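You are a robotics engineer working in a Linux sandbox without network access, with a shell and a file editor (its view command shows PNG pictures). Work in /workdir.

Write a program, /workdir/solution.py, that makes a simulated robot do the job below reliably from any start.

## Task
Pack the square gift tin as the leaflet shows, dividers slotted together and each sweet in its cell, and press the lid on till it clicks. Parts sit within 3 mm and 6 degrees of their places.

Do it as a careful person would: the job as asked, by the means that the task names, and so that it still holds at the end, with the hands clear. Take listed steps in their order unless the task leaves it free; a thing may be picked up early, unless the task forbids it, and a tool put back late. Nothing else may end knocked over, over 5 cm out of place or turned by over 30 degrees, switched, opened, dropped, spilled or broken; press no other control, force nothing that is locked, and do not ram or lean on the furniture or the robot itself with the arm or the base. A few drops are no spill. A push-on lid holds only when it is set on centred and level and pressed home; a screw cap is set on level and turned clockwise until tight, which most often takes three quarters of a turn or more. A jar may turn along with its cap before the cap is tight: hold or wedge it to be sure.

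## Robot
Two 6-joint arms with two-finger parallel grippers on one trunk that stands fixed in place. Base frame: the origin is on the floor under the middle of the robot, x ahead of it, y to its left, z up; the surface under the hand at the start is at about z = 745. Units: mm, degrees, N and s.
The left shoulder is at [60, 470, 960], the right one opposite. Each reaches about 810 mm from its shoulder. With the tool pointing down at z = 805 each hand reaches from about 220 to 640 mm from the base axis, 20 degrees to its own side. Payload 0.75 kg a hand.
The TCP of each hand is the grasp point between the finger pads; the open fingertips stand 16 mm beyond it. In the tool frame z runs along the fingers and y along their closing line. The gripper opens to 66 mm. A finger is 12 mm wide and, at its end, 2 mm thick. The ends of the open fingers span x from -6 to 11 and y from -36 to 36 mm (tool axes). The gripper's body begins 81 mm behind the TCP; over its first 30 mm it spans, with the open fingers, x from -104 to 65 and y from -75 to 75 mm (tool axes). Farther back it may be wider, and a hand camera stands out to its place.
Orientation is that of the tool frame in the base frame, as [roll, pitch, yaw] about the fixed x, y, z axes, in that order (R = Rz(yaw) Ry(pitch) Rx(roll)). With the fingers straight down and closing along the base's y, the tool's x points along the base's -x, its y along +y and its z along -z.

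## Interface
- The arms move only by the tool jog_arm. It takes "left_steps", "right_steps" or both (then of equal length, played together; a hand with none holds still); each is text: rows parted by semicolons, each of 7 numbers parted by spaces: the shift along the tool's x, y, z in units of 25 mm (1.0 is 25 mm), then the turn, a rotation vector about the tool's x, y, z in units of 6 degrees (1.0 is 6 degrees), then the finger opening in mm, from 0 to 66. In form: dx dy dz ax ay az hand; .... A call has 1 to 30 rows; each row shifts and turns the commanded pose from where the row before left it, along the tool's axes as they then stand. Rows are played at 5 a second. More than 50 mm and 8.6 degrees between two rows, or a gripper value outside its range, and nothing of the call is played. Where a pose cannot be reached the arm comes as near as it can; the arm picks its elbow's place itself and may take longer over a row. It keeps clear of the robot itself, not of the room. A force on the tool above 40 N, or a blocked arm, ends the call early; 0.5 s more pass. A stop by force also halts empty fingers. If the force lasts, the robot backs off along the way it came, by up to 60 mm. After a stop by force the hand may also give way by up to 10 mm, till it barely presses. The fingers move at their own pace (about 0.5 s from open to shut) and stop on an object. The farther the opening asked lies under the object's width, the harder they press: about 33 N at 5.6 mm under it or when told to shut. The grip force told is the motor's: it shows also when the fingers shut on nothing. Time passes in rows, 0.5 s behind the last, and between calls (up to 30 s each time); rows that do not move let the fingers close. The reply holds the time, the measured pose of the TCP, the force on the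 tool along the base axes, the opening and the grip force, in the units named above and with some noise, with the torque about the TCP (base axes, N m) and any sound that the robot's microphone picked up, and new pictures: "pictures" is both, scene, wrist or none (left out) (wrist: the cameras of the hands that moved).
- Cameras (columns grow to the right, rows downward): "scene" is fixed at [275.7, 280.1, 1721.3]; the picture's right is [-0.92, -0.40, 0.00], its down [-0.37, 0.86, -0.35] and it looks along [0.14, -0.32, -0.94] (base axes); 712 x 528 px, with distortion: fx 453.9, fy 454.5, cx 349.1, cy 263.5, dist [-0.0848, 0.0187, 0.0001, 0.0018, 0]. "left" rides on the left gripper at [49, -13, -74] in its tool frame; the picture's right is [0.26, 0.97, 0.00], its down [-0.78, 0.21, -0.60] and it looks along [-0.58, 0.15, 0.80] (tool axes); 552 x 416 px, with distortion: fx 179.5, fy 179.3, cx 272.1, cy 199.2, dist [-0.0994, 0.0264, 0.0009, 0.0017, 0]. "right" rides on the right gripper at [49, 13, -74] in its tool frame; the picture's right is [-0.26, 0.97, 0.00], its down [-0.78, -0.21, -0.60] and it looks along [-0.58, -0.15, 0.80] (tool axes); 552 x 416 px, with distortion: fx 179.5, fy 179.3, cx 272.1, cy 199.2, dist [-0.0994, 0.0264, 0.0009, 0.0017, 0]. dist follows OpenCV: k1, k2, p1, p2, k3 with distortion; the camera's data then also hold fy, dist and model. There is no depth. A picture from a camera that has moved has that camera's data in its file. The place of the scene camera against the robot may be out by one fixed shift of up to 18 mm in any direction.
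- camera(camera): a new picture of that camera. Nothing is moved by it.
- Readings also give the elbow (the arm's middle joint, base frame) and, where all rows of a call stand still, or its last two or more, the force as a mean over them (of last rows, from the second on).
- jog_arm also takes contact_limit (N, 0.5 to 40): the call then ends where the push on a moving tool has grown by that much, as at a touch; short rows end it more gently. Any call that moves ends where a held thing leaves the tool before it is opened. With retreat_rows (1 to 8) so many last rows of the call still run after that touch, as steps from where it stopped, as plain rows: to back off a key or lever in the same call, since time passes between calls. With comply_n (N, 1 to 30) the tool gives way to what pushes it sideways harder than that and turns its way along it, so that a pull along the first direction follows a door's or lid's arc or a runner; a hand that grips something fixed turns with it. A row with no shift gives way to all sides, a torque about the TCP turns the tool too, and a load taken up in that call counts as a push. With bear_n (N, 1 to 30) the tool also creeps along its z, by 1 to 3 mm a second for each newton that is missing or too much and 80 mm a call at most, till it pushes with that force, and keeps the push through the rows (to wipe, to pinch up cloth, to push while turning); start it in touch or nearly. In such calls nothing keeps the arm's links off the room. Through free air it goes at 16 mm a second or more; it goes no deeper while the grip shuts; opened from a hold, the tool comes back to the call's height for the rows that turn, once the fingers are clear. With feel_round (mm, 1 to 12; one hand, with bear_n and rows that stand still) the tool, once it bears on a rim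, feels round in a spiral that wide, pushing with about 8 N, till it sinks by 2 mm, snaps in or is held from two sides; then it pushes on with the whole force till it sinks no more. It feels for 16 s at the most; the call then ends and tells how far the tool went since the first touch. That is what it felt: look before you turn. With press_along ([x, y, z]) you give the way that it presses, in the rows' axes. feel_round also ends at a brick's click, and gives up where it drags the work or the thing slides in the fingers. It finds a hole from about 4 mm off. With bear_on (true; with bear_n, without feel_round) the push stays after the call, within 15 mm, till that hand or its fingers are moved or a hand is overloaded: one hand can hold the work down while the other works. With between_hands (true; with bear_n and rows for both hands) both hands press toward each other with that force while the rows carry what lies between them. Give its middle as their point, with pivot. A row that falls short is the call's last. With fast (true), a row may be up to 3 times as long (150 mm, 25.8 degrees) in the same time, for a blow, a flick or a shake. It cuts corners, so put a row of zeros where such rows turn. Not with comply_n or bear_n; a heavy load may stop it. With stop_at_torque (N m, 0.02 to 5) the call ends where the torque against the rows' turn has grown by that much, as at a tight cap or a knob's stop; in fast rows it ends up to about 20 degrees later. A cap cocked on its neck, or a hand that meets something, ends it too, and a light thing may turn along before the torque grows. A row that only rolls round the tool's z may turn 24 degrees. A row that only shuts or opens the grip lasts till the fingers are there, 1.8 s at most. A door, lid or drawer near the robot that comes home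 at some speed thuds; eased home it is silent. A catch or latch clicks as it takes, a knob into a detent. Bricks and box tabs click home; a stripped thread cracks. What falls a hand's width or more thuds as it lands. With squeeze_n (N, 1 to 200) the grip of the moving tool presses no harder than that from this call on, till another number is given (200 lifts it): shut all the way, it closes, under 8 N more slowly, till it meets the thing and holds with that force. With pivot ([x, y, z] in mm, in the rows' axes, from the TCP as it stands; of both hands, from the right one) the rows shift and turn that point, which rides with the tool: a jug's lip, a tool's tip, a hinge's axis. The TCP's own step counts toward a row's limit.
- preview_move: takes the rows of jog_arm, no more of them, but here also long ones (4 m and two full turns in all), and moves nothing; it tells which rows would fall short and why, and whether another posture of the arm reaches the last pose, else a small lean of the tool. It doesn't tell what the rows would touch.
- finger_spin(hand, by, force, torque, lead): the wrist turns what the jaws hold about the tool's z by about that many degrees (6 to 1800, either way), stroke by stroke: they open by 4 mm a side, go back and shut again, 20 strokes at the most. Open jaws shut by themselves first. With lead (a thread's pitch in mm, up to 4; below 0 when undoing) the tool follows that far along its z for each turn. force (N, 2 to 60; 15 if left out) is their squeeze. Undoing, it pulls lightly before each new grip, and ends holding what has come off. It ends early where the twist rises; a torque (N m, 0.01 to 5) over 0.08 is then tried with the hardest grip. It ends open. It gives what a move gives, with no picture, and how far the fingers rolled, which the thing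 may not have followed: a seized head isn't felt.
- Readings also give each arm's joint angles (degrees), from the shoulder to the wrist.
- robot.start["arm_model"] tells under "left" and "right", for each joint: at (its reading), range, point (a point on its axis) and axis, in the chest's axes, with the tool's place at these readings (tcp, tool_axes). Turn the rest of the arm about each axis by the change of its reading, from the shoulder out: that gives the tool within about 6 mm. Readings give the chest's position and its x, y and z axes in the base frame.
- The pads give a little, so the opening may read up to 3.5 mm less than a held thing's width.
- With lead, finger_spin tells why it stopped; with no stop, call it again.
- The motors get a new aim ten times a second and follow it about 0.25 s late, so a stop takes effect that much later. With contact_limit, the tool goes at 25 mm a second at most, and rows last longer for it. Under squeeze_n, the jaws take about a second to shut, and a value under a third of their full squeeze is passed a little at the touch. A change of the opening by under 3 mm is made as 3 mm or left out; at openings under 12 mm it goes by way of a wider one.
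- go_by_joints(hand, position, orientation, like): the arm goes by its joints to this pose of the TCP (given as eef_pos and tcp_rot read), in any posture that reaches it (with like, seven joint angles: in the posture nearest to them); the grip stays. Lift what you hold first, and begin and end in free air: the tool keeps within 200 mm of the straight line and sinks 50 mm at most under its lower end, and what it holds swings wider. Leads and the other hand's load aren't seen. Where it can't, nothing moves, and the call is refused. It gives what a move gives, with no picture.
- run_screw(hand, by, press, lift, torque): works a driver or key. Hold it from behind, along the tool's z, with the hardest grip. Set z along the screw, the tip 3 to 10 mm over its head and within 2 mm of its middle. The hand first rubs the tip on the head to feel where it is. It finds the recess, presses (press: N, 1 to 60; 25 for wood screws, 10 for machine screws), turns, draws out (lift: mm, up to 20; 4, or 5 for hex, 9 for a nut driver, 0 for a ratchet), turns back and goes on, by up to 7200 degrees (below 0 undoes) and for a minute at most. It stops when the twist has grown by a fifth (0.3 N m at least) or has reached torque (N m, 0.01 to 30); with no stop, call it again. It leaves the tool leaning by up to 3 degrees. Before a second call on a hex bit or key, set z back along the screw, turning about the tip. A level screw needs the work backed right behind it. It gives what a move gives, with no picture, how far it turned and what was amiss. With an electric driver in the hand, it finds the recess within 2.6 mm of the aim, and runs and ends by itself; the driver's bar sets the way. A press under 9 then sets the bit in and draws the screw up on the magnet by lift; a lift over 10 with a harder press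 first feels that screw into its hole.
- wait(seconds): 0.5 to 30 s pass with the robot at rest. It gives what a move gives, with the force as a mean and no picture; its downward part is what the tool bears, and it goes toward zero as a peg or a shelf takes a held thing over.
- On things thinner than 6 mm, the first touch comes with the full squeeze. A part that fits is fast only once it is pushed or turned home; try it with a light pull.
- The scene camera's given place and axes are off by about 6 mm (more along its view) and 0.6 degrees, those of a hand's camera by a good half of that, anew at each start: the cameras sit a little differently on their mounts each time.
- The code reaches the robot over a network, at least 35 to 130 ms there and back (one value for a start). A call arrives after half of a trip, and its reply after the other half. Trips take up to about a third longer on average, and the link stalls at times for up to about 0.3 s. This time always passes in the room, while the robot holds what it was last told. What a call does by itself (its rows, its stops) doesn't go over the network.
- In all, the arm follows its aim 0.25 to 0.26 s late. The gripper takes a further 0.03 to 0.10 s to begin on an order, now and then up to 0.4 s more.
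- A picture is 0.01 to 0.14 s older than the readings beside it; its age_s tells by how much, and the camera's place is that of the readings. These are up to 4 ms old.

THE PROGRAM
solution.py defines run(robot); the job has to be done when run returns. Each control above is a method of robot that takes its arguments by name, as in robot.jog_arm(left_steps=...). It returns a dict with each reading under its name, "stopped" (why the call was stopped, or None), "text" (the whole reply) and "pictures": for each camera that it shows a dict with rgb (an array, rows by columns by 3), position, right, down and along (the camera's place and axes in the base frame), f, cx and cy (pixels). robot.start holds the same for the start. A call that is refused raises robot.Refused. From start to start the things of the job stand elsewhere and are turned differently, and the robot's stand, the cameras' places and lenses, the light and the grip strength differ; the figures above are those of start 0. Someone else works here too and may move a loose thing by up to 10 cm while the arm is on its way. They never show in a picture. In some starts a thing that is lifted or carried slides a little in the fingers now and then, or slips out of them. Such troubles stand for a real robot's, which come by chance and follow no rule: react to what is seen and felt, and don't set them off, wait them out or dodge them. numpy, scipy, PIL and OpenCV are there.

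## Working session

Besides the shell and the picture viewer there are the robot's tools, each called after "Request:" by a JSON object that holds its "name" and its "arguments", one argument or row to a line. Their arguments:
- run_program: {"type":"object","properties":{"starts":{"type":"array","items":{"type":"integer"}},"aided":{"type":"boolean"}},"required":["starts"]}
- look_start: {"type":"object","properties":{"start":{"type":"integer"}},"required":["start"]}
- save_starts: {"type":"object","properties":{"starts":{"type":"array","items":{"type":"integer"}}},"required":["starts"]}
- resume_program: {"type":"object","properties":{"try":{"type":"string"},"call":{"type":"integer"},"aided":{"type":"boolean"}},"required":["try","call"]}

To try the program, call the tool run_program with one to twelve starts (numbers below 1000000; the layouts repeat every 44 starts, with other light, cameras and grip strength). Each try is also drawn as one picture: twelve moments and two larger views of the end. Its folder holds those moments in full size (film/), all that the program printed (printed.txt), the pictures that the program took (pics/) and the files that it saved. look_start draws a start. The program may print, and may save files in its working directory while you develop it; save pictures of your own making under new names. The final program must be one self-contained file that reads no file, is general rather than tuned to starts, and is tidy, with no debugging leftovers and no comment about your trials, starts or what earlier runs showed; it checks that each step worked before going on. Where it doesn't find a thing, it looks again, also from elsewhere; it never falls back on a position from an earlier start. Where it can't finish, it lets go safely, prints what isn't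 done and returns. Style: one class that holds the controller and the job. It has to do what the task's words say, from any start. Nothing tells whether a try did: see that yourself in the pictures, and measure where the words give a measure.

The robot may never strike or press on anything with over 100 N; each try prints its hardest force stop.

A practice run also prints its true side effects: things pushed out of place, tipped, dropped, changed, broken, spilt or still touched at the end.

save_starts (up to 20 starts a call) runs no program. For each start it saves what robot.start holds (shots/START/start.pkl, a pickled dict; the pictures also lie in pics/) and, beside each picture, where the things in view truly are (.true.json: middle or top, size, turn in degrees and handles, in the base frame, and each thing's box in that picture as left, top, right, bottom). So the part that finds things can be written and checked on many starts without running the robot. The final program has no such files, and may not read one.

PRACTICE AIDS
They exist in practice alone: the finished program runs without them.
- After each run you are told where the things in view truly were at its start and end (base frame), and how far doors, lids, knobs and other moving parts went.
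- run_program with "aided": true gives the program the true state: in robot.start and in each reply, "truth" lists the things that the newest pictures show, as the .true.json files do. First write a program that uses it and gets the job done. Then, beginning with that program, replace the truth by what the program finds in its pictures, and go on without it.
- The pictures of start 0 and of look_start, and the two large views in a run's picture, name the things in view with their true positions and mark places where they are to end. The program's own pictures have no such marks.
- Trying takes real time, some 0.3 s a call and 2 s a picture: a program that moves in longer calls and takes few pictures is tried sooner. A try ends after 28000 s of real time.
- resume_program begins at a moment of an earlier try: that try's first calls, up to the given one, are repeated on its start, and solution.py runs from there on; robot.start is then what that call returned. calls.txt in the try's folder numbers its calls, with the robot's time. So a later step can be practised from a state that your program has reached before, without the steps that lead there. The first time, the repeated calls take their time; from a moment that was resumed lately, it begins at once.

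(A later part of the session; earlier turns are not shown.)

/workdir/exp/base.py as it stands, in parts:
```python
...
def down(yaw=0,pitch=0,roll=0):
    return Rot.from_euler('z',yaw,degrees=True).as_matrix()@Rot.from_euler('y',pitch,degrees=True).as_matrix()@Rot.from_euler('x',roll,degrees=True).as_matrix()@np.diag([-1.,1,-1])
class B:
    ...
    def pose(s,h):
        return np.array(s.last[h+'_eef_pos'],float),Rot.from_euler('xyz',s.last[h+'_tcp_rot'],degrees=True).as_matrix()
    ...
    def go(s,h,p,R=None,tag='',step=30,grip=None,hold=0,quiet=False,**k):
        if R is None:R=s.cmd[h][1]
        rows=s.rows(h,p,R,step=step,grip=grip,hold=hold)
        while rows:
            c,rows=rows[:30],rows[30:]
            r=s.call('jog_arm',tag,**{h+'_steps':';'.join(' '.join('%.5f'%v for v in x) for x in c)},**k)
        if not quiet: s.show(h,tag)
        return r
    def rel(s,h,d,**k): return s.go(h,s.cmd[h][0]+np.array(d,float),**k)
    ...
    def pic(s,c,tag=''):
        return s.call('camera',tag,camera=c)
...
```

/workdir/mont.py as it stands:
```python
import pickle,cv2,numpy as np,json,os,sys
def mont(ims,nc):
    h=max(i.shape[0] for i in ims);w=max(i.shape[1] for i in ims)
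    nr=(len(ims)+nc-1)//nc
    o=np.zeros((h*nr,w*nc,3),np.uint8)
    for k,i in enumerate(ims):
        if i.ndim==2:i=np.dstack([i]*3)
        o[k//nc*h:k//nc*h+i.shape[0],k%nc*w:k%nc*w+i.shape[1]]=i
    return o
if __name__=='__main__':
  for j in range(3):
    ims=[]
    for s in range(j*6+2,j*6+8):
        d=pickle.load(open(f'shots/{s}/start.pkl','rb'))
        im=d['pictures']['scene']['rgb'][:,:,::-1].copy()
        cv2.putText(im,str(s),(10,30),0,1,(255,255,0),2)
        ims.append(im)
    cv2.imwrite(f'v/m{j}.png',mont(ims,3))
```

```bash
cd /workdir/runs/004_start0 && ls . pics film && head -75 printed.txt | cut -c1-400; head -8 calls.txt | cut -c1-300
```

```text
.:
calls.txt
film
film.png
log.pkl
pics
printed.txt
solution.py

film:
00_0s.png
01_6s.png
02_11s.png
03_17s.png
04_22s.png
05_28s.png
06_33s.png
07_41s.png
08_46s.png
09_52s.png
10_54s.png
11_54s.png

pics:
000_left.json
000_left.png
000_right.json
000_right.png
000_scene.json
000_scene.png
005_left.json
005_left.png
042_left.json
042_left.png
044_left.json
044_left.png
046_left.json
046_left.png
049_left.json
049_left.png
051_left.json
051_left.png
053_left.json
053_left.png
055_left.json
055_left.png
059_left.json
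059_left.png
061_left.json
061_left.png
063_left.json
063_left.png
065_left.json
065_left.png
068_left.json
068_left.png
071_right.json
071_right.png
074_right.json
074_right.png
076_scene.json
076_scene.png
/workdir/runs/004_start0 2
zero       l t0.8 cmd [ 339.3   98.1 1032. ] err [0.2 0.4 0.1] [ 0.2 -0.1  0.1] F [-2.2, 3.9, -1.8] gap 66.0 0.0  0.4s
zero       l t1.6 cmd [ 339.3   98.1 1032. ] err [0.3 0.4 0.1] [ 0.1 -0.1  0.1] F [-2.3, 3.5, -0.9] gap 66.0 0.1  0.4s
time: 1.6
left_eef_pos: [339.6, 98.5, 1032.1]
left_tcp_rot: [179.1, -0.4, 179.8]
left_wrist_force: [-2.3, 3.5, -0.9]
left_mean force: [-2.3, 3.53, -2.01]
left_wrist_torque: [-0.11, -0.05, 0.02]
left_finger_gap: 66.0
left_grip_force: 0.1
left_joint angles: [53.1, 22.3, 0.0, 64.5, -0.2, 94.2, 52.8]
left_elbow: [160.9, 334.9, 1215.1]
right_eef_pos: [367.7, -195.8, 1023.6]
right_tcp_rot: [-179.6, -0.7, -179.8]
right_wrist_force: [0.0, 0.2, 0.0]
right_mean force: [0.37, 0.11, 0.03]
right_wrist_torque: [-0.04, -0.02, -0.02]
right_finger_gap: 66.0
right_grip_force: 0.0
right_joint angles: [41.6, 11.0, 0.0, 82.7, 0.2, 87.1, 41.4]
right_elbow: [147.1, -392.9, 1243.0]
left joints allow a turn about the tool's z of: [220.0, -120.0]
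chest position: [0.2, 0.1, 960.0]
chest axes: [[1.0, 0.0, 0.0], [0.0, 1.0, 0.0], [0.0, 0.0, 1.0]]
dict_keys(['stopped', 'text', 'time', 'left_eef_pos', 'left_tcp_rot', 'left_wrist_force', 'left_mean force', 'left_wrist_torque', 'left_finger_gap', 'left_grip_force', 'left_joint angles', 'left_elbow', 'right_eef_pos', 'right_tcp_rot', 'right_wrist_force', 'right_mean force', 'right_wrist_torque', 'right_finger_gap', 'right_grip_force', 'right_joint angles', 'right_elbow', "left joints allow a tu
park       r t3.4 cmd [ 330. -330. 1000.] err [ 2.5  0.9 -1.4] [-0.1  0.6  0.2] F [5.0, 1.7, 0.7] gap 66.0 0.1  0.7s
tin        l t4.8 cmd [520.   0. 950.] err [-93.7  51.8  45.1] [ 0.6  0.3 17.6] F [-2.3, 3.3, 0.5] gap 66.0 0.0  0.6s
dict_keys(['stopped', 'text', 'taken', 'truth', 'pictures']) taken 0.7269294261932373
zero       l t5.6 cmd [520.   0. 950.] err [-93.4  51.5  46.4] [ 0.4  0.1 17.6] F [-0.7, 0.2, 0.9] gap 66.0 0.1  0.4s
zero       l t6.4 cmd [520.   0. 950.] err [-93.3  51.5  46.4] [ 0.4  0.1 17.6] F [-0.6, 1.4, 1.0] gap 66.0 0.1  0.7s
+x         l t7.2 cmd [521.   0. 950.] err [-94.3  51.5  46.4] [ 0.4  0.1 17.5] F [-0.3, 0.9, 1.0] gap 66.0 0.0  0.3s
+x         l t8.0 cmd [522.   0. 950.] err [-94.9  51.8  46.3] [ 0.4  0.1 17.5] F [-1.0, 1.0, 0.9] gap 66.0 0.1  0.4s
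+x         l t8.8 cmd [523.   0. 950.] err [-94.5  52.9  46.2] [ 0.4  0.1 17.4] F [0.0, 0.6, 1.7] gap 66.0 0.1  0.4s
+x         l t9.6 cmd [524.   0. 950.] err [-95.3  53.   46.1] [ 0.4  0.1 17.5] F [-0.3, 1.6, 1.6] gap 66.0 0.1  0.3s
+x         l t10.5 cmd [525.   0. 950.] err [-95.2  53.5  45.8] [ 0.3  0.2 17.4] F [-0.6, 0.8, 1.8] gap 66.0 0.0  0.4s
+x         l t11.2 cmd [526.   0. 950.] err [-95.8  53.3  45.6] [ 0.2  0.  17.4] F [0.0, 0.7, 0.4] gap 66.0 0.2  0.3s
+x         l t12.0 cmd [527.   0. 950.] err [-96.7  53.3  45.5] [ 0.2  0.  17.4] F [-0.2, 0.9, 1.2] gap 66.0 0.0  0.7s
+x         l t12.8 cmd [528.   0. 950.] err [-97.3  53.7  45.6] [ 0.2  0.  17.4] F [-1.0, 0.4, 0.7] gap 66.0 0.0  0.3s
-x         l t13.6 cmd [527.   0. 950.] err [-96.1  53.8  45.4] [ 0.2  0.  17.4] F [-0.8, 0.4, 0.7] gap 66.0 0.1  0.3s
-x         l t14.4 cmd [526.   0. 950.] err [-95.1  53.8  45.3] [ 0.2  0.  17.4] F [-0.3, 1.5, 1.8] gap 66.0 0.1  0.3s
-x         l t15.3 cmd [525.   0. 950.] err [-94.2  53.8  44.9] [ 0.4  0.1 17.4] F [-1.9, 1.0, 1.4] gap 66.0 0.0  0.4s
-x         l t16.1 cmd [524.   0. 950.] err [-93.2  53.8  44.7] [ 0.4  0.1 17.4] F [-1.0, 1.3, 0.5] gap 66.0 0.0  0.3s
-x         l t16.9 cmd [523.   0. 950.] err [-93.1  53.   44.7] [ 0.4  0.1 17.3] F [-0.8, 0.9, 1.0] gap 66.0 0.1  0.4s
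-x         l t17.6 cmd [522.   0. 950.] err [-92.7  52.4  44.5] [ 0.4  0.1 17.3] F [-0.9, 1.7, 0.1] gap 66.0 0.1  0.6s
-x         l t18.4 cmd [521.   0. 950.] err [-92.6  51.7  44.7] [ 0.4  0.1 17.4] F [-1.7, 1.7, -0.4] gap 66.0 0.2  0.4s
-x         l t19.2 cmd [520.   0. 950.] err [-92.   51.5  44.6] [ 0.4  0.1 17.4] F [-2.1, 2.6, 0.8] gap 66.0 0.1  0.3s
-x         l t20.0 cmd [519.   0. 950.] err [-91.6  51.1  30.5] [ 1.6  0.9 17.4] F [4.1, -5.4, 0.7] gap 66.0 0.0  0.3s
-x         l t20.8 cmd [518.   0. 950.] err [-91.8  50.   30. ] [ 1.6  0.9 17.4] F [5.4, -6.0, 0.5] gap 66.0 0.1  0.4s
-x         l t21.6 cmd [517.   0. 950.] err [-91.7  49.6  30.3] [ 1.6  0.8 17.4] F [2.6, -3.2, -0.7] gap 66.0 0.0  0.4s
-x         l t22.4 cmd [516.   0. 950.] err [-91.3  50.   29.2] [ 1.6  0.9 17.4] F [6.0, -7.0, 0.5] gap 66.0 0.1  0.4s
+z         l t23.2 cmd [516.   0. 951.] err [-92.   50.   32.4] [ 1.4  0.7 17.4] F [-1.8, 2.2, -2.0] gap 66.0 0.1  0.7s
+z         l t24.1 cmd [516.   0. 952.] err [-92.2  50.   40.3] [ 0.8  0.3 17.4] F [-3.8, 4.0, -1.6] gap 66.0 0.0  0.4s
+z         l t24.8 cmd [516.   0. 953.] err [-92.5  50.3  44.5] [ 0.4  0.1 17.4] F [-3.6, 4.9, -1.2] gap 66.0 0.0  0.4s
+z         l t25.6 cmd [516.   0. 954.] err [-92.4  50.2  44.4] [ 0.3 -0.  17.4] F [-4.5, 4.2, -0.7] gap 66.0 0.1  0.3s
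+z         l t26.4 cmd [516.   0. 955.] err [-92.7  50.1  44. ] [ 0.4  0.1 17.4] F [0.8, -2.3, 0.9] gap 66.0 0.0  0.4s
+z         l t27.2 cmd [516.   0. 956.] err [-92.6  50.5  45. ] [ 0.2  0.  17.4] F [-1.8, 2.9, -0.6] gap 66.0 0.0  0.4s
+z         l t28.0 cmd [516.   0. 957.] err [-93.1  51.   44. ] [ 0.4  0.1 17.4] F [-1.8, 2.0, 0.3] gap 66.0 0.1  0.4s
+z         l t28.8 cmd [516.   0. 958.] err [-93.1  51.   43. ] [ 0.4  0.1 17.4] F [-1.5, 1.7, -0.5] gap 66.0 0.1  0.7s
tin        l t30.1 cmd [520.   0. 880.] err [-96.   50.1  30.4] [ 1.6  0.8 17.5] F [8.4, -9.5, 1.4] gap 66.0 0.0  0.6s
tin        l t31.1 cmd [520.   0. 830.] err [-94.5  48.6  44.1] [ 0.5  0.1 17.5] F [2.6, -3.7, 1.4] gap 66.0 0.1  0.6s
grip       l t32.0 cmd [520.   0. 830.] err [-94.   49.   43.7] [ 0.4  0.1 17.5] F [-2.0, 2.8, -0.2] gap 45.0 0.1  0.4s
grip       l t33.1 cmd [520.   0. 830.] err [-94.2  49.6  43.2] [ 0.5  0.1 17.5] F [3.7, -3.3, 1.3] gap 30.0 0.0  0.5s
grip       l t34.2 cmd [520.   0. 830.] err [-94.2  50.   42.8] [ 0.6  0.1 17.5] F [2.5, -3.7, 0.7] gap 15.0 0.0  0.5s
grip       l t35.2 cmd [520.   0. 830.] err [-93.9  50.1  40.5] [ 0.4  0.  17.5] F [4.2, -4.8, 0.7] gap 0.0 25.5  0.5s
tin        l t36.4 cmd [550. -20. 860.] err [-111.6   67.3   23.6] [ -6.7 -15.3  17.2] F [-4.1, 3.8, 0.8] gap 66.0 0.0  0.6s
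tin        l t37.9 cmd [550. -20. 900.] err [-124.9   71.4   10.7] [ -5.9 -14.   16.9] F [5.1, -7.0, -0.4] gap 66.0 0.1  0.7s
rack       l t40.6 cmd [353. 277. 900.] err [-142.6  -44.   -56.1] [ -7.6 -15.   23.6] F [0.7, -4.1, -1.9] gap 66.0 0.2  1.4s
rack       l t41.6 cmd [353. 277. 830.] err [-142.5  -44.5   13.8] [ -7.8 -15.   23.4] F [0.7, -3.3, -1.2] gap 66.0 0.1  0.6s
rack       l t42.5 cmd [290. 254. 830.] err [-79.7 -22.2  14. ] [  5.2 -17.3 -64.1] F [0.2, -1.1, -0.5] gap 66.0 0.1  0.7s
lid        l t45.2 cmd [565. 267. 880.] err [-251.3 -269.2   63.8] [  5.4 -17.1 -64. ] F [-2.6, 7.1, -0.9] gap 66.0 0.0  1.4s
lid        l t46.3 cmd [565. 267. 830.] err [-235.5 -276.3   71.4] [  5.1 -17.1 -64. ] F [-0.8, 0.0, 2.3] gap 66.0 0.0  0.5s
park       l t48.9 cmd [ 400.  400. 1000.] err [ -66.7 -191.7   55. ] [  5.2 -16.7 -64.1] F [2.9, -3.6, 0.6] gap 66.0 0.1  1.6s
tray       r t50.7 cmd [ 450. -280.  900.] err [-3.9 -1.1  1.3] [ 0.3  0.2 -0.1] F [-3.4, -2.4, -0.1] gap 66.0 0.1  1.1s
tray       r t52.0 cmd [ 420. -270.  820.] err [3.  1.5 6.5] [ 0.6 -0.5 -0.2] F [1.0, 0.1, 1.0] gap 66.0 0.1  0.8s
1 0.8 s jog_arm
2 1.6 s jog_arm
3 3.4 s jog_arm
4 4.8 s jog_arm
5 4.8 s camera
6 5.6 s jog_arm
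7 6.4 s jog_arm
8 7.2 s jog_arm
```

View /workdir/runs/004_start0/film.png

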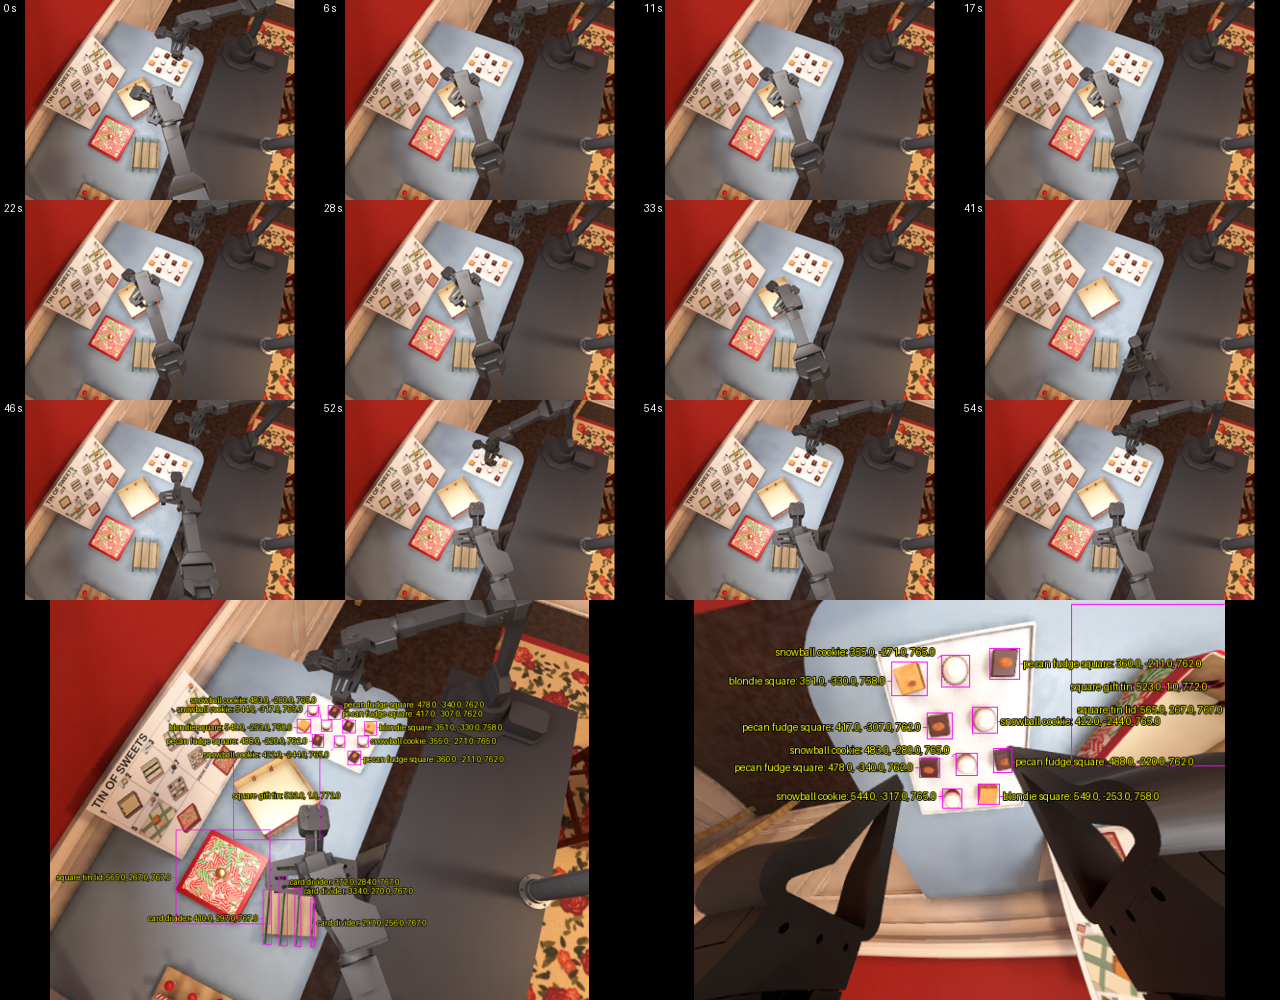

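```bash
cd /workdir/runs/004_start0 && python3 - <<'E'
import pickle
L=pickle.load(open('log.pkl','rb'))
base=set(L[0][2].keys())|{'left_mean force','right_mean force'}
for i,(tag,k,r,c) in enumerate(L):
    ex={a:b for a,b in r.items() if a not in base and 'allow' not in a and a!='taken'}
    if ex or i in(4,): print(i,tag,ex,k if i==4 else '')
print(L[4][2]['text'])
for i in range(20,36): print(L[i][0],L[i][2]['left_eef_pos'],L[i][2]['left_joint angles'],L[i][2]['left_wrist_force'],L[i][2]['left_wrist_torque'])
E
```

```text
4 tin {'left hand out of reach, approached as far as the arm can': 'row 4 (row 4: the arm is stretched; short by 4.0 mm and 1.0 degrees)'} {'left_steps': '-0.90960 -0.49133 0.39526 0.01312 -0.01502 0.70199 66.00000;-0.94259 -0.42267 0.39734 0.01312 -0.01502 0.70199 66.00000;-0.97044 -0.35178 0.39938 0.01312 -0.01502 0.70199 66.00000;-0.99301 -0.27903 0.40136 0.01312 -0.01502 0.70199 66.00000;-1.01016 -0.20481 0.40326 0.01312 -0.01502 0.70199 66.00000;-1.02182 -0.12953 0.40509 0.01312 -0.01502 0.70199 66.00000;-1.02792 -0.05360 0.40683 0.01312 -0.01502 0.70199 66.00000;-1.02842 0.02258 0.40847 0.01312 -0.01502 0.70199 66.00000'}
48 tin {'left hand out of reach, approached as far as the arm can': 'row 2 (row 2: the arm is stretched; short by 8.0 mm and 4.0 degrees)'} 
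51 rack {'left hand out of reach, approached as far as the arm can': "row 11 (row 11: the arm would meet the robot's body; short by 30.0 mm and 3.0 degrees)"} 
53 rack {'left hand out of reach, approached as far as the arm can': "row 1 (row 1: the arm would meet the robot's body; short by 22.0 mm and 0.0 degrees)"} 
55 rack {'left hand out of reach, approached as far as the arm can': "row 1 (row 1: the arm would meet the robot's body; short by 4.0 mm and 5.0 degrees)"} 
time: 4.8
left_eef_pos: [426.3, 51.8, 995.1]
left_tcp_rot: [179.6, -0.5, 163.6]
left_wrist_force: [-2.3, 3.3, 0.5]
left_wrist_torque: [-0.01, -0.1, 0.03]
left_finger_gap: 66.0
left_grip_force: 0.0
left_joint angles: [48.8, 54.8, 0.0, 13.7, -0.1, 112.3, 32.4]
left_elbow: [243.8, 260.1, 1085.1]
left hand out of reach, approached as far as the arm can: row 4 (row 4: the arm is stretched; short by 4.0 mm and 1.0 degrees)
right_eef_pos: [332.1, -329.2, 998.1]
right_tcp_rot: [-180.0, -0.6, -179.8]
right_wrist_force: [3.8, 2.1, 0.5]
right_wrist_torque: [-0.08, 0.09, 0.03]
right_finger_gap: 66.0
right_grip_force: 0.0
right_joint angles: [27.2, -8.2, 0.0, 111.2, 0.3, 77.6, 26.9]
right_elbow: [74.1, -463.0, 1264.9]
left joints allow a turn about the tool's z of: [200.0, -140.0]
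chest position: [0.2, 0.1, 960.0]
chest axes: [[1.0, 0.0, 0.0], [0.0, 1.0, 0.0], [0.0, 0.0, 1.0]]
-x [429.9, 53.0, 994.7] [48.5, 55.2, 0.0, 12.8, -0.1, 112.3, 31.7] [-0.8, 0.9, 1.0] [-0.11, -0.07, -0.03]
-x [429.3, 52.4, 994.5] [48.6, 55.1, 0.0, 13.0, -0.1, 112.2, 31.8] [-0.9, 1.7, 0.1] [-0.13, -0.07, -0.07]
-x [428.4, 51.7, 994.7] [48.7, 55.0, 0.0, 13.3, -0.1, 112.0, 31.9] [-1.7, 1.7, -0.4] [-0.08, -0.05, -0.03]
-x [428.0, 51.5, 994.6] [48.8, 54.8, 0.0, 13.6, -0.1, 111.9, 32.0] [-2.1, 2.6, 0.8] [-0.14, -0.09, -0.06]
-x [427.4, 51.1, 980.5] [48.8, 54.2, 0.0, 17.7, -0.1, 109.9, 32.1] [4.1, -5.4, 0.7] [0.08, 0.09, -0.05]
-x [426.2, 50.0, 980.0] [49.0, 54.1, 0.0, 18.1, -0.1, 109.7, 32.3] [5.4, -6.0, 0.5] [0.06, 0.12, -0.04]
-x [425.3, 49.6, 980.3] [49.1, 54.0, 0.0, 18.1, -0.1, 109.7, 32.3] [2.6, -3.2, -0.7] [-0.02, 0.0, 0.02]
-x [424.7, 50.0, 979.2] [49.1, 52.8, 0.0, 20.7, -0.1, 108.4, 32.4] [6.0, -7.0, 0.5] [0.08, 0.12, -0.03]
+z [424.0, 50.0, 983.4] [49.2, 52.6, 0.0, 20.2, -0.1, 108.7, 32.4] [-1.8, 2.2, -2.0] [-0.16, -0.09, -0.02]
+z [423.8, 50.0, 992.3] [49.2, 52.5, 0.0, 18.7, -0.1, 109.6, 32.4] [-3.8, 4.0, -1.6] [-0.13, -0.06, -0.02]
+z [423.5, 50.3, 997.5] [49.2, 52.6, 0.0, 17.5, -0.1, 110.3, 32.4] [-3.6, 4.9, -1.2] [-0.1, -0.09, -0.07]
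+z [423.6, 50.2, 998.4] [49.2, 52.9, 0.0, 16.7, -0.2, 110.7, 32.4] [-4.5, 4.2, -0.7] [-0.12, -0.08, 0.0]
+z [423.3, 50.1, 999.0] [49.2, 53.3, 0.0, 15.9, -0.2, 111.2, 32.4] [0.8, -2.3, 0.9] [0.02, 0.06, -0.03]
+z [423.4, 50.5, 1001.0] [49.2, 54.0, 0.0, 14.0, -0.2, 112.3, 32.4] [-1.8, 2.9, -0.6] [-0.13, -0.07, 0.0]
+z [422.9, 51.0, 1001.0] [49.2, 54.0, 0.0, 14.0, -0.2, 112.4, 32.4] [-1.8, 2.0, 0.3] [-0.16, -0.05, -0.03]
+z [422.9, 51.0, 1001.0] [49.2, 54.0, 0.0, 14.0, -0.2, 112.4, 32.4] [-1.5, 1.7, -0.5] [-0.11, -0.05, -0.02]
```

```bash
cd /workdir && cat >> exp/base.py <<'E'
def Rz(a): return Rot.from_euler('z',a,degrees=True).as_matrix()
def Ry(a): return Rot.from_euler('y',a,degrees=True).as_matrix()
SG={'left':-1,'right':1}
L1=np.hypot(59.55,300);A1=np.degrees(np.arctan2(59.55,300));L2=299.8;L3=199.7
def fk(h,q):
    s=SG[h]; A=Rz(s*q[0]); F=A@Ry(q[1]+q[2]); R=F@Rz(s*q[3])@Ry(q[4])@Rz(s*q[5])
    return np.array([60,-s*470,960.])+L1*(A@Ry(q[1]+A1))[:,2]+L2*F[:,2]+L3*R[:,2],R
def ik(h,p,R):
    s=SG[h]; w=np.array(p)-L3*R[:,2]-[60,-s*470,960.]
    a=np.degrees(np.arctan2(w[1],w[0])); d=np.linalg.norm(w)
    e=np.arccos(np.clip((d*d-L1*L1-L2*L2)/2/L1/L2,-1,1))
    u=np.degrees(np.arctan2(np.hypot(w[0],w[1]),w[2])-np.arctan2(L2*np.sin(e),L1+L2*np.cos(e)))
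    M=(Rz(a)@Ry(u+np.degrees(e))).T@R
    return np.array([s*a,u-A1,np.degrees(e)+A1,s*np.degrees(np.arctan2(M[1,2],M[0,2])),np.degrees(np.arccos(M[2,2])),s*np.degrees(np.arctan2(M[2,1],-M[2,0]))])
E
python3 - <<'E'
import sys; sys.path.insert(0,'/workdir/exp')
from base import *
for s in range(4):
  d=pickle.load(open(f'/workdir/shots/{s}/start.pkl','rb'))
  for h in SG:
    m=d['arm_model'][h]; P=np.array(m['point']); q=np.delete(m['at'],2)
    print(np.linalg.norm(P[3]-P[1]).round(2),np.linalg.norm(P[5]-P[3]).round(2),np.linalg.norm(m['tcp']-P[5]).round(2),P[1],(fk(h,q)[0]-m['tcp']).round(2),(ik(h,np.array(m['tcp'])+[0,0,960],np.array(m['tool_axes']).T)-q).round(2),d['chest position'])
E
cat > exp/e2.py <<'E'
def main(b):
    np.set_printoptions(suppress=True,linewidth=200)
    L,Rr='left','right'
    b.go(Rr,[330,-330,1000],down(0),tag='park')
    b.go(L,[400,120,900],down(-34),tag='tin'); b.pic(L,'tin900')
    q0=ik(L,*b.cmd[L]); print(q0)
    seq=[0.3*i for i in range(1,9)]+[2.4-0.3*i for i in range(1,13)]+[-1.2,-1.2,1,1.1,1.2,1.3,1.4,-1,-1.1,-1.2,-1.3,1,-1,1,-1]
    for a in seq:
        r=b.go(L,*fk(L,q0+a),quiet=True)
        print('%.1f'%a,(ik(L,*b.pose(L))-q0).round(2),(np.delete(r['left_joint angles'],2)-q0-a).round(1),r['left_wrist_force'])
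    b.go(L,[353,277,900],down(-70),tag='rack'); b.pic(L,'rack')
    b.go(L,[353,277,820],down(-70),tag='rack'); b.pic(L,'rack2')
    b.go(L,[300,257,830],down(20,-15),tag='rack'); b.pic(L,'rack3')
    b.go(L,[565,267,880],down(0),tag='lid'); b.pic(L,'lid')
    b.go(L,[565,267,825],down(0),tag='lid'); b.pic(L,'lid2')
    b.go(L,[400,400,1000],down(0),tag='park')
    b.go(Rr,[450,-280,900],down(0),tag='tray'); b.pic(Rr,'tray')
    b.go(Rr,[420,-270,820],down(0),tag='tray'); b.pic(Rr,'tray2')
    for g in (45,30,15,0):
        b.rel(Rr,[0,0,0],grip=g,tag='grip'); b.pic(Rr,'g%d'%g)
    b.go(Rr,[350,-350,950],down(0),tag='tray',grip=66)
    b.pic('scene','scene')
    u=Rz(-34)[:,0]; w=np.array([523,1,0])-92*u
    b.go(L,w+[0,0,850],down(-34),tag='tin'); b.pic(L,'tin850')
    for g in (45,30,15,0):
        b.rel(L,[0,0,0],grip=g,tag='grip'); b.pic(L,'g%d'%g)
    b.go(L,w+[0,0,840],down(-124),tag='wall',grip=40); b.pic(L,'wall')
    b.go(L,w+[0,0,788],down(-124),tag='wall',step=10); b.pic(L,'wall')
    b.rel(L,[0,0,0],grip=0,tag='grip',hold=2); b.pic(L,'pinch')
    b.go(L,[320,60,790],down(-105),tag='drag',step=8); b.pic(L,'drag')
    b.rel(L,[0,0,0],grip=30,tag='open',hold=2)
    b.rel(L,[0,0,80],tag='up')
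    b.go(L,[410,30,880],down(-15),tag='tin',grip=66); b.pic(L,'tin')
    b.go(L,[410,30,820],down(-15),tag='tin'); b.pic(L,'tin')
    b.go(L,[410,30,800],down(-15),tag='tin',grip=0); b.pic(L,'tin')
    b.go(L,[410,30,900],down(-15),tag='tin')
E
cat exp/base.py exp/e2.py > solution.py
```

```text
305.88 300.04 199.73 [ 60. 470.   0.] [-2.0000e-01  1.5000e-01  9.6001e+02] [ 0.01  0.03 -0.05 -0.04 -0.01  0.04] [0.2, 0.1, 960.0]
305.81 299.98 199.72 [  60. -470.    0.] [-2.1000e-01 -8.0000e-02  9.6005e+02] [ 0.    0.02 -0.01 -0.03 -0.04  0.06] [0.2, 0.1, 960.0]
305.81 300.05 199.83 [ 60. 470.   0.] [-2.2000e-01  1.6000e-01  9.6005e+02] [ 0.    0.04 -0.06 -0.04 -0.01  0.04] [0.0, -0.0, 960.1]
305.91 300.0 199.73 [  60. -470.    0.] [-2.2000e-01 -9.0000e-02  9.6014e+02] [ 0.01  0.03 -0.01 -0.03 -0.05  0.05] [0.0, -0.0, 960.1]
305.88 300.03 199.72 [ 60. 470.   0.] [-1.8000e-01  1.1000e-01  9.6005e+02] [ 0.01  0.02 -0.01 -0.02 -0.04  0.05] [0.0, -0.0, 960.1]
305.86 300.06 199.73 [  60. -470.    0.] [-1.3000e-01 -2.2000e-01  9.6007e+02] [ 0.02  0.05 -0.07 -0.04 -0.    0.05] [0.0, -0.0, 960.1]
305.9 300.0 199.73 [ 60. 470.   0.] [-1.9000e-01  9.0000e-02  9.6005e+02] [ 0.    0.02 -0.02 -0.03 -0.03  0.05] [0.1, 0.2, 960.0]
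305.82 300.07 199.73 [  60. -470.    0.] [-1.7000e-01 -8.0000e-02  9.6008e+02] [ 0.01  0.01 -0.01 -0.03 -0.04  0.06] [0.1, 0.2, 960.0]
```

Request:
{"name": "run_program", "arguments": {
  "starts": [0],
  "aided": true
}}

```text
start 0: the program ran to its end; ended at 83 s after 90 calls; force stops 0; side effects: none; picture: runs/005_start0/film.png
truly, at the start (base frame, mm): square gift tin middle [523.0, 1.0, 772.0], turned -34.0 degrees; card divider middle [297.0, 256.0, 767.0], turned -70.0 degrees; card divider middle [334.0, 270.0, 767.0], turned -70.0 degrees; card divider middle [372.0, 284.0, 767.0], turned -70.0 degrees; card divider middle [410.0, 297.0, 767.0], turned -70.0 degrees; pecan fudge square middle [360.0, -211.0, 762.0], turned -101.0 degrees; pecan fudge square middle [417.0, -307.0, 762.0], turned -94.0 degrees; pecan fudge square middle [488.0, -220.0, 762.0], turned -87.0 degrees; pecan fudge square middle [478.0, -340.0, 762.0], turned -101.0 degrees; snowball cookie middle [355.0, -271.0, 765.0], turned -94.0 degrees; snowball cookie middle [422.0, -244.0, 765.0], turned -87.0 degrees; snowball cookie middle [483.0, -280.0, 765.0], turned -101.0 degrees; snowball cookie middle [544.0, -317.0, 765.0], turned -94.0 degrees; blondie square middle [351.0, -330.0, 758.0], turned -87.0 degrees; blondie square middle [549.0, -253.0, 758.0], turned -101.0 degrees; square tin lid middle [565.0, 267.0, 767.0], turned -93.0 degrees
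truly, at the end (base frame, mm): square gift tin middle [417.0, 40.0, 772.0], turned -14.0 degrees; card divider middle [297.0, 256.0, 767.0], turned -70.0 degrees; card divider middle [334.0, 270.0, 767.0], turned -70.0 degrees; card divider middle [372.0, 284.0, 767.0], turned -70.0 degrees; card divider middle [410.0, 297.0, 767.0], turned -70.0 degrees; pecan fudge square middle [360.0, -211.0, 762.0], turned -101.0 degrees; pecan fudge square middle [417.0, -307.0, 762.0], turned -94.0 degrees; pecan fudge square middle [488.0, -220.0, 762.0], turned -87.0 degrees; pecan fudge square middle [478.0, -340.0, 762.0], turned -101.0 degrees; snowball cookie middle [355.0, -271.0, 765.0], turned -94.0 degrees; snowball cookie middle [422.0, -244.0, 765.0], turned -87.0 degrees; snowball cookie middle [483.0, -280.0, 765.0], turned -101.0 degrees; snowball cookie middle [544.0, -317.0, 765.0], turned -94.0 degrees; blondie square middle [351.0, -330.0, 758.0], turned -87.0 degrees; blondie square middle [549.0, -253.0, 758.0], turned -101.0 degrees; square tin lid middle [565.0, 267.0, 767.0], turned -93.0 degrees
2.0, 0.5] gap 66.0 0.1  1.4s
tray       r t48.6 cmd [ 420. -270.  820.] err [3.1 1.9 4.4] [ 0.5 -0.2  0.3] F [-0.2, -0.6, 2.1] gap 66.0 0.1  0.8s
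grip       r t49.7 cmd [ 420. -270.  820.] err [2.5 1.5 3.5] [ 0.5 -0.2 -0.2] F [0.8, -0.5, 1.7] gap 45.0 0.1  0.6s
grip       r t50.8 cmd [ 420. -270.  820.] err [2.3 1.4 3. ] [ 0.4 -0.1 -0.2] F [-0.3, -0.6, 2.3] gap 30.0 0.0  0.7s
grip       r t51.9 cmd [ 420. -270.  820.] err [1.9 1.1 1.7] [ 0.5 -0.3 -0.3] F [1.6, 0.9, 0.8] gap 15.0 0.0  0.8s
grip       r t53.0 cmd [ 420. -270.  820.] err [1.6 1.  1.6] [ 0.5 -0.2 -0.1] F [-2.7, -1.7, 0.3] gap 0.0 25.2  0.6s
tray       r t54.8 cmd [ 350. -350.  950.] err [ 1.7  1.7 -3. ] [ 0.3  0.1 -0. ] F [3.8, 3.3, -1.3] gap 66.0 0.1  1.3s
tin        l t58.1 cmd [446.7  52.4 850. ] err [-2.5 -0.   2.9] [-0.3 -0.1 -0. ] F [-5.4, 6.7, -0.3] gap 66.0 0.1  1.9s
grip       l t59.2 cmd [446.7  52.4 850. ] err [-1.8 -0.3  2.8] [-0.3 -0.1 -0. ] F [-7.2, 6.5, -0.8] gap 45.0 0.1  0.5s
grip       l t60.2 cmd [446.7  52.4 850. ] err [-1.6 -0.2  2.8] [-0.2 -0.1 -0. ] F [-2.9, 1.5, 0.3] gap 30.0 0.1  0.7s
grip       l t61.3 cmd [446.7  52.4 850. ] err [-1.3 -0.2  3.1] [-0.1 -0.2  0. ] F [-6.9, 7.4, 0.2] gap 15.0 0.1  0.6s
grip       l t62.2 cmd [446.7  52.4 850. ] err [-1.1 -0.4  3.2] [-0.1 -0.2  0. ] F [0.4, -0.1, 0.0] gap 0.0 25.8  0.4s
wall       l t65.5 cmd [446.7  52.4 840. ] err [ 0.3 -2.2  4.7] [-0.5 -0.4  0.1] F [0.9, -2.1, 0.9] gap 40.0 0.0  1.9s
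wall       l t67.4 cmd [446.7  52.4 788. ] err [ 1.1 -2.3  5.6] [-0.6 -0.5  0. ] F [-0.7, 0.9, 1.3] gap 40.0 0.1  1.2s
grip       l t68.9 cmd [446.7  52.4 788. ] err [ 0.1 -1.2  2.3] [-0.2 -0.1 -0.2] F [-4.0, 4.2, 0.5] gap 2.5 32.5  1.2s
drag       l t72.8 cmd [320.  60. 790.] err [8.1 0.4 0. ] [-0.3 -0.5  0.2] F [5.3, -6.9, 3.6] gap 2.5 33.3  3.3s
open       l t75.1 cmd [320.  60. 790.] err [ 8.1 -0.1  0.1] [-0.6 -0.6  0.1] F [1.2, -2.4, -0.5] gap 30.5 0.0  1.6s
up         l t76.3 cmd [320.  60. 870.] err [ -3.    4.1 -13.5] [1.2 0.6 0. ] F [0.3, -0.5, -3.3] gap 30.5 0.1  0.7s
tin        l t79.5 cmd [410.  30. 880.] err [-1.6 -0.3  2.2] [-0.2 -0.3 -0.3] F [-6.2, 8.1, -1.0] gap 66.0 0.0  1.7s
tin        l t80.5 cmd [410.  30. 820.] err [ 0.8 -2.7  6.2] [-0.6 -0.6 -0.3] F [1.5, -1.5, 1.3] gap 66.0 0.0  0.5s
tin        l t81.9 cmd [410.  30. 800.] err [ 0.9 -2.9  5.4] [-0.4 -0.4 -0.1] F [0.9, -1.0, 1.2] gap 0.0 25.5  0.7s
tin        l t83.4 cmd [410.  30. 900.] err [ -2.6   0.5 -16.9] [ 1.3  1.  -0.2] F [0.9, -1.0, -1.5] gap 0.0 25.8  0.8s
```

```bash
cd /workdir && head -48 runs/005_start0/printed.txt | cut -c1-200; cat > sh.py <<'E'
import sys,pickle,cv2
from mont import mont
# usage: sh.py run out ncols scale idx...
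L=pickle.load(open(sys.argv[1]+'/log.pkl','rb'))
P=[(i,t,c,p) for i,(t,k,r,_) in enumerate(L) for c,p in (r.get('pictures') or {}).items() if i]
if len(sys.argv)==2: print([(n,t,c[0]) for n,(i,t,c,p) in enumerate(P)]); sys.exit()
ims=[];sc=float(sys.argv[4])
for n in sys.argv[5:]:
    i,t,c,p=P[int(n)]; im=cv2.resize(p['rgb'][:,:,::-1],None,fx=sc,fy=sc,interpolation=cv2.INTER_CUBIC); cv2.putText(im,f'{n} {t}',(5,20),0,.6,(255,255,0),2); ims.append(im)
cv2.imwrite('v/'+sys.argv[2]+'.png',mont(ims,int(sys.argv[3])))
E
python3 sh.py runs/005_start0; python3 sh.py runs/005_start0 a 3 1.2 1 2 3 4 5 6 7 9 11;  python3 sh.py runs/005_start0 b 3 1.2 0 13 18 20 21 22 23 24 
```

```text
park       r t1.6 cmd [ 330. -330. 1000.] err [1.  2.5 0. ] [-0.1  0.5  0.2] F [4.8, 2.1, 1.6] gap 66.0 0.1  0.9s
tin        l t3.4 cmd [400. 120. 900.] err [ 0.1 -0.9  5.4] [-0.6 -0.3  0.3] F [1.2, -0.7, 2.5] gap 66.0 0.1  1.2s
[45.83031549 30.10071963 77.36448159 -0.         72.53479878 11.83031549]
0.3 [ 0.31 -0.37  0.47  0.2  -0.14  0.54] [-0.  -0.7  0.2  0.  -0.4  0.1] [1.9, -0.9, 1.9]
0.6 [0.5  0.08 0.54 0.56 0.39 0.63] [-0.1 -0.5 -0.1 -0.1 -0.1 -0. ] [-0.6, 1.3, 1.0]
0.9 [0.73 0.4  0.5  0.82 0.77 0.69] [-0.2 -0.5 -0.4  0.  -0.1 -0.3] [-0.4, -0.9, 1.4]
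1.2 [1.07 0.58 0.94 1.04 1.02 0.87] [-0.1 -0.6 -0.3 -0.1 -0.1 -0.4] [0.7, -1.1, 1.4]
1.5 [1.41 0.96 1.19 1.29 1.25 1.53] [-0.  -0.6 -0.3 -0.2 -0.2 -0. ] [0.6, 0.5, 1.6]
1.8 [1.44 1.29 1.56 1.91 1.65 1.57] [-0.3 -0.5 -0.3  0.1 -0.  -0.3] [0.0, 2.1, 1.8]
2.1 [1.87 1.67 1.57 2.03 2.06 1.77] [-0.2 -0.4 -0.6  0.   0.1 -0.3] [0.3, 0.4, 1.4]
2.4 [2.2  1.99 1.94 2.29 2.23 2.01] [-0.2 -0.4 -0.5 -0.1 -0.1 -0.4] [0.2, 0.7, 1.1]
2.1 [2.21 2.01 1.92 2.2  2.35 1.95] [ 0.2 -0.1 -0.2  0.1  0.3 -0.1] [-1.0, 1.5, 0.9]
1.8 [1.88 1.96 1.99 1.94 1.88 1.68] [ 0.1  0.2  0.1  0.1  0.2 -0.1] [1.0, -0.3, -0.1]
1.5 [1.72 2.03 1.76 1.63 1.7  1.61] [0.2 0.5 0.3 0.2 0.3 0.1] [-0.2, -0.3, -0.8]
1.2 [1.27 1.93 1.4  1.55 1.56 1.29] [0.1 0.8 0.1 0.4 0.5 0.1] [-0.8, 0.4, -2.0]
0.9 [1.   1.96 1.18 1.31 1.3  1.2 ] [0.1 1.  0.3 0.4 0.4 0.3] [-0.2, -0.7, -3.4]
0.6 [0.73 1.6  0.95 1.   0.82 0.52] [ 0.1  1.   0.4  0.4  0.2 -0.2] [2.1, -3.0, -2.0]
0.3 [0.38 1.58 0.52 0.62 0.64 0.28] [ 0.1  1.2  0.2  0.3  0.4 -0.1] [1.0, -0.8, -2.5]
0.0 [ 0.01  1.25  0.48  0.43  0.23 -0.02] [ 0.1  1.2  0.5  0.4  0.3 -0. ] [-0.1, -0.9, -2.8]
-0.3 [-0.11  0.8   0.23 -0.18 -0.39  0.04] [0.2 1.1 0.5 0.1 0.1 0.3] [1.8, -3.0, -1.9]
-0.6 [-0.46  0.68 -0.28 -0.41 -0.32 -0.43] [0.2 1.3 0.3 0.2 0.4 0.1] [0.9, -1.2, -3.4]
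-0.9 [-0.96  0.21 -0.25 -0.38 -0.81 -1.14] [-0.   1.1  0.6  0.5  0.2 -0.2] [1.1, -0.4, -2.7]
-1.2 [-1.08 -0.01 -0.76 -0.78 -1.03 -1.14] [0.1 1.1 0.5 0.4 0.2 0.1] [0.7, -1.3, -2.8]
-1.2 [-1.1  -0.07 -0.77 -0.82 -1.15 -1.04] [0.1 1.1 0.4 0.4 0.2 0.1] [0.8, -0.8, -2.0]
-1.2 [-1.11 -0.04 -0.88 -0.82 -1.07 -1.05] [0.1 1.1 0.4 0.4 0.2 0.1] [0.4, -0.2, -1.8]
1.0 [1.13 0.54 0.56 0.76 0.68 1.11] [ 0.2 -0.5 -0.4 -0.2 -0.2  0.1] [-0.1, -0.6, 1.2]
1.1 [1.13 0.68 0.76 1.11 0.88 1.1 ] [ 0.1 -0.4 -0.4  0.  -0.1 -0. ] [0.7, -0.1, 0.2]
1.2 [1.14 0.67 0.96 1.18 0.99 1.09] [-0.  -0.5 -0.3 -0.1 -0.1 -0.1] [-1.3, 0.1, 1.1]
1.3 [1.14 0.82 1.12 1.43 1.23 1.12] [-0.1 -0.5 -0.2  0.1 -0.  -0.2] [0.4, -0.3, 1.1]
1.4 [1.14 0.8  1.44 1.48 1.12 1.1 ] [-0.2 -0.6  0.   0.1 -0.2 -0.3] [1.1, -0.6, 2.2]
-1.0 [-1.03 -0.06 -0.47 -0.59 -0.79 -0.85] [-0.   0.9  0.5  0.4  0.3  0.1] [2.4, -2.8, -2.2]
-1.1 [-1.   -0.26 -0.57 -0.7  -1.08 -0.99] [0.1 0.8 0.5 0.4 0.1 0.1] [0.3, 0.5, -1.1]
-1.2 [-0.99 -0.28 -0.6  -1.03 -1.08 -0.97] [0.2 0.9 0.5 0.2 0.2 0.2] [1.5, -2.4, -2.3]
-1.3 [-1.08 -0.33 -0.91 -1.   -1.12 -1.07] [0.2 1.  0.3 0.3 0.3 0.2] [-0.8, 0.2, -2.8]
1.0 [1.04 0.37 0.76 0.98 0.71 0.85] [ 0.1 -0.7 -0.2  0.  -0.3 -0.2] [0.7, 0.0, 0.7]
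-1.0 [-0.77  0.03 -0.3  -0.72 -0.61 -0.44] [0.2 1.  0.8 0.3 0.4 0.5] [0.5, -1.5, -2.7]
1.0 [1.12 0.36 0.9  0.96 0.48 0.94] [ 0.1 -0.7  0.   0.  -0.5 -0.1] [0.1, -0.2, 1.6]
-1.0 [-0.91  0.21 -0.26 -0.76 -1.02 -0.57] [ 0.1  1.2  0.7  0.3 -0.   0.4] [1.2, -1.1, -2.1]
rack       l t34.8 cmd [353. 277. 900.] err [ 1.  -1.5 -2.3] [0.2 0.4 0.1] F [4.4, -3.3, -1.3] gap 66.0 0.0  1.7s
rack       l t36.1 cmd [353. 277. 820.] err [ 3.2 -2.8  5.1] [-0.6 -0.7  0.3] F [1.3, -0.7, 1.7] gap 66.0 0.0  0.9s
rack       l t39.4 cmd [300. 257. 830.] err [ 1.3 -1.4 -1.4] [-0.4 -0.   0.2] F [3.1, -3.2, -2.7] gap 66.0 0.2  2.3s
lid        l t41.8 cmd [565. 267. 880.] err [-2.7  0.9  0.1] [-0.5  0.2  0.2] F [-7.7, 2.2, -1.8] gap 66.0 0.0  1.7s
lid        l t42.9 cmd [565. 267. 825.] err [ 1.  -0.7  4.8] [-0.7 -0.2  0.3] F [0.6, -1.3, 0.5] gap 66.0 0.1  0.6s
park       l t45.6 cmd [ 400.  400. 1000.] err [ 1.9 -1.6 -3.5] [-0.8  0.3  0.1] F [5.0, -1.3, -0.5] gap 66.0 0.0  1.4s
tray       r t47.4 cmd [ 450. -280.  900.] err [-2.9  0.8  0.3] [0.1 0.5 0.3] F [-4.0, -2.0, 0.5] gap 66.0 0.1  1.4s
tray       r t48.6 cmd [ 420. -270.  820.] err [3.1 1.9 4.4] [ 0.5 -0.2  0.3] F [-0.2, -0.6, 2.1] gap 66.0 0.1  0.8s
grip       r t49.7 cmd [ 420. -270.  820.] err [2.5 1.5 3.5] [ 0.5 -0.2 -0.2] F [0.8, -0.5, 1.7] gap 45.0 0.1  0.6s
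grip       r t50.8 cmd [ 420. -270.  820.] err [2.3 1.4 3. ] [ 0.4 -0.1 -0.2] F [-0.3, -0.6, 2.3] gap 30.0 0.0  0.7s
[(0, 'tin900', 'l'), (1, 'rack', 'l'), (2, 'rack2', 'l'), (3, 'rack3', 'l'), (4, 'lid', 'l'), (5, 'lid2', 'l'), (6, 'tray', 'r'), (7, 'tray2', 'r'), (8, 'g45', 'r'), (9, 'g30', 'r'), (10, 'g15', 'r'), (11, 'g0', 'r'), (12, 'scene', 's'), (13, 'tin850', 'l'), (14, 'g45', 'l'), (15, 'g30', 'l'), (16, 'g15', 'l'), (17, 'g0', 'l'), (18, 'wall', 'l'), (19, 'wall', 'l'), (20, 'pinch', 'l'), (21, 'drag', 'l'), (22, 'tin', 'l'), (23, 'tin', 'l'), (24, 'tin', 'l')]
```

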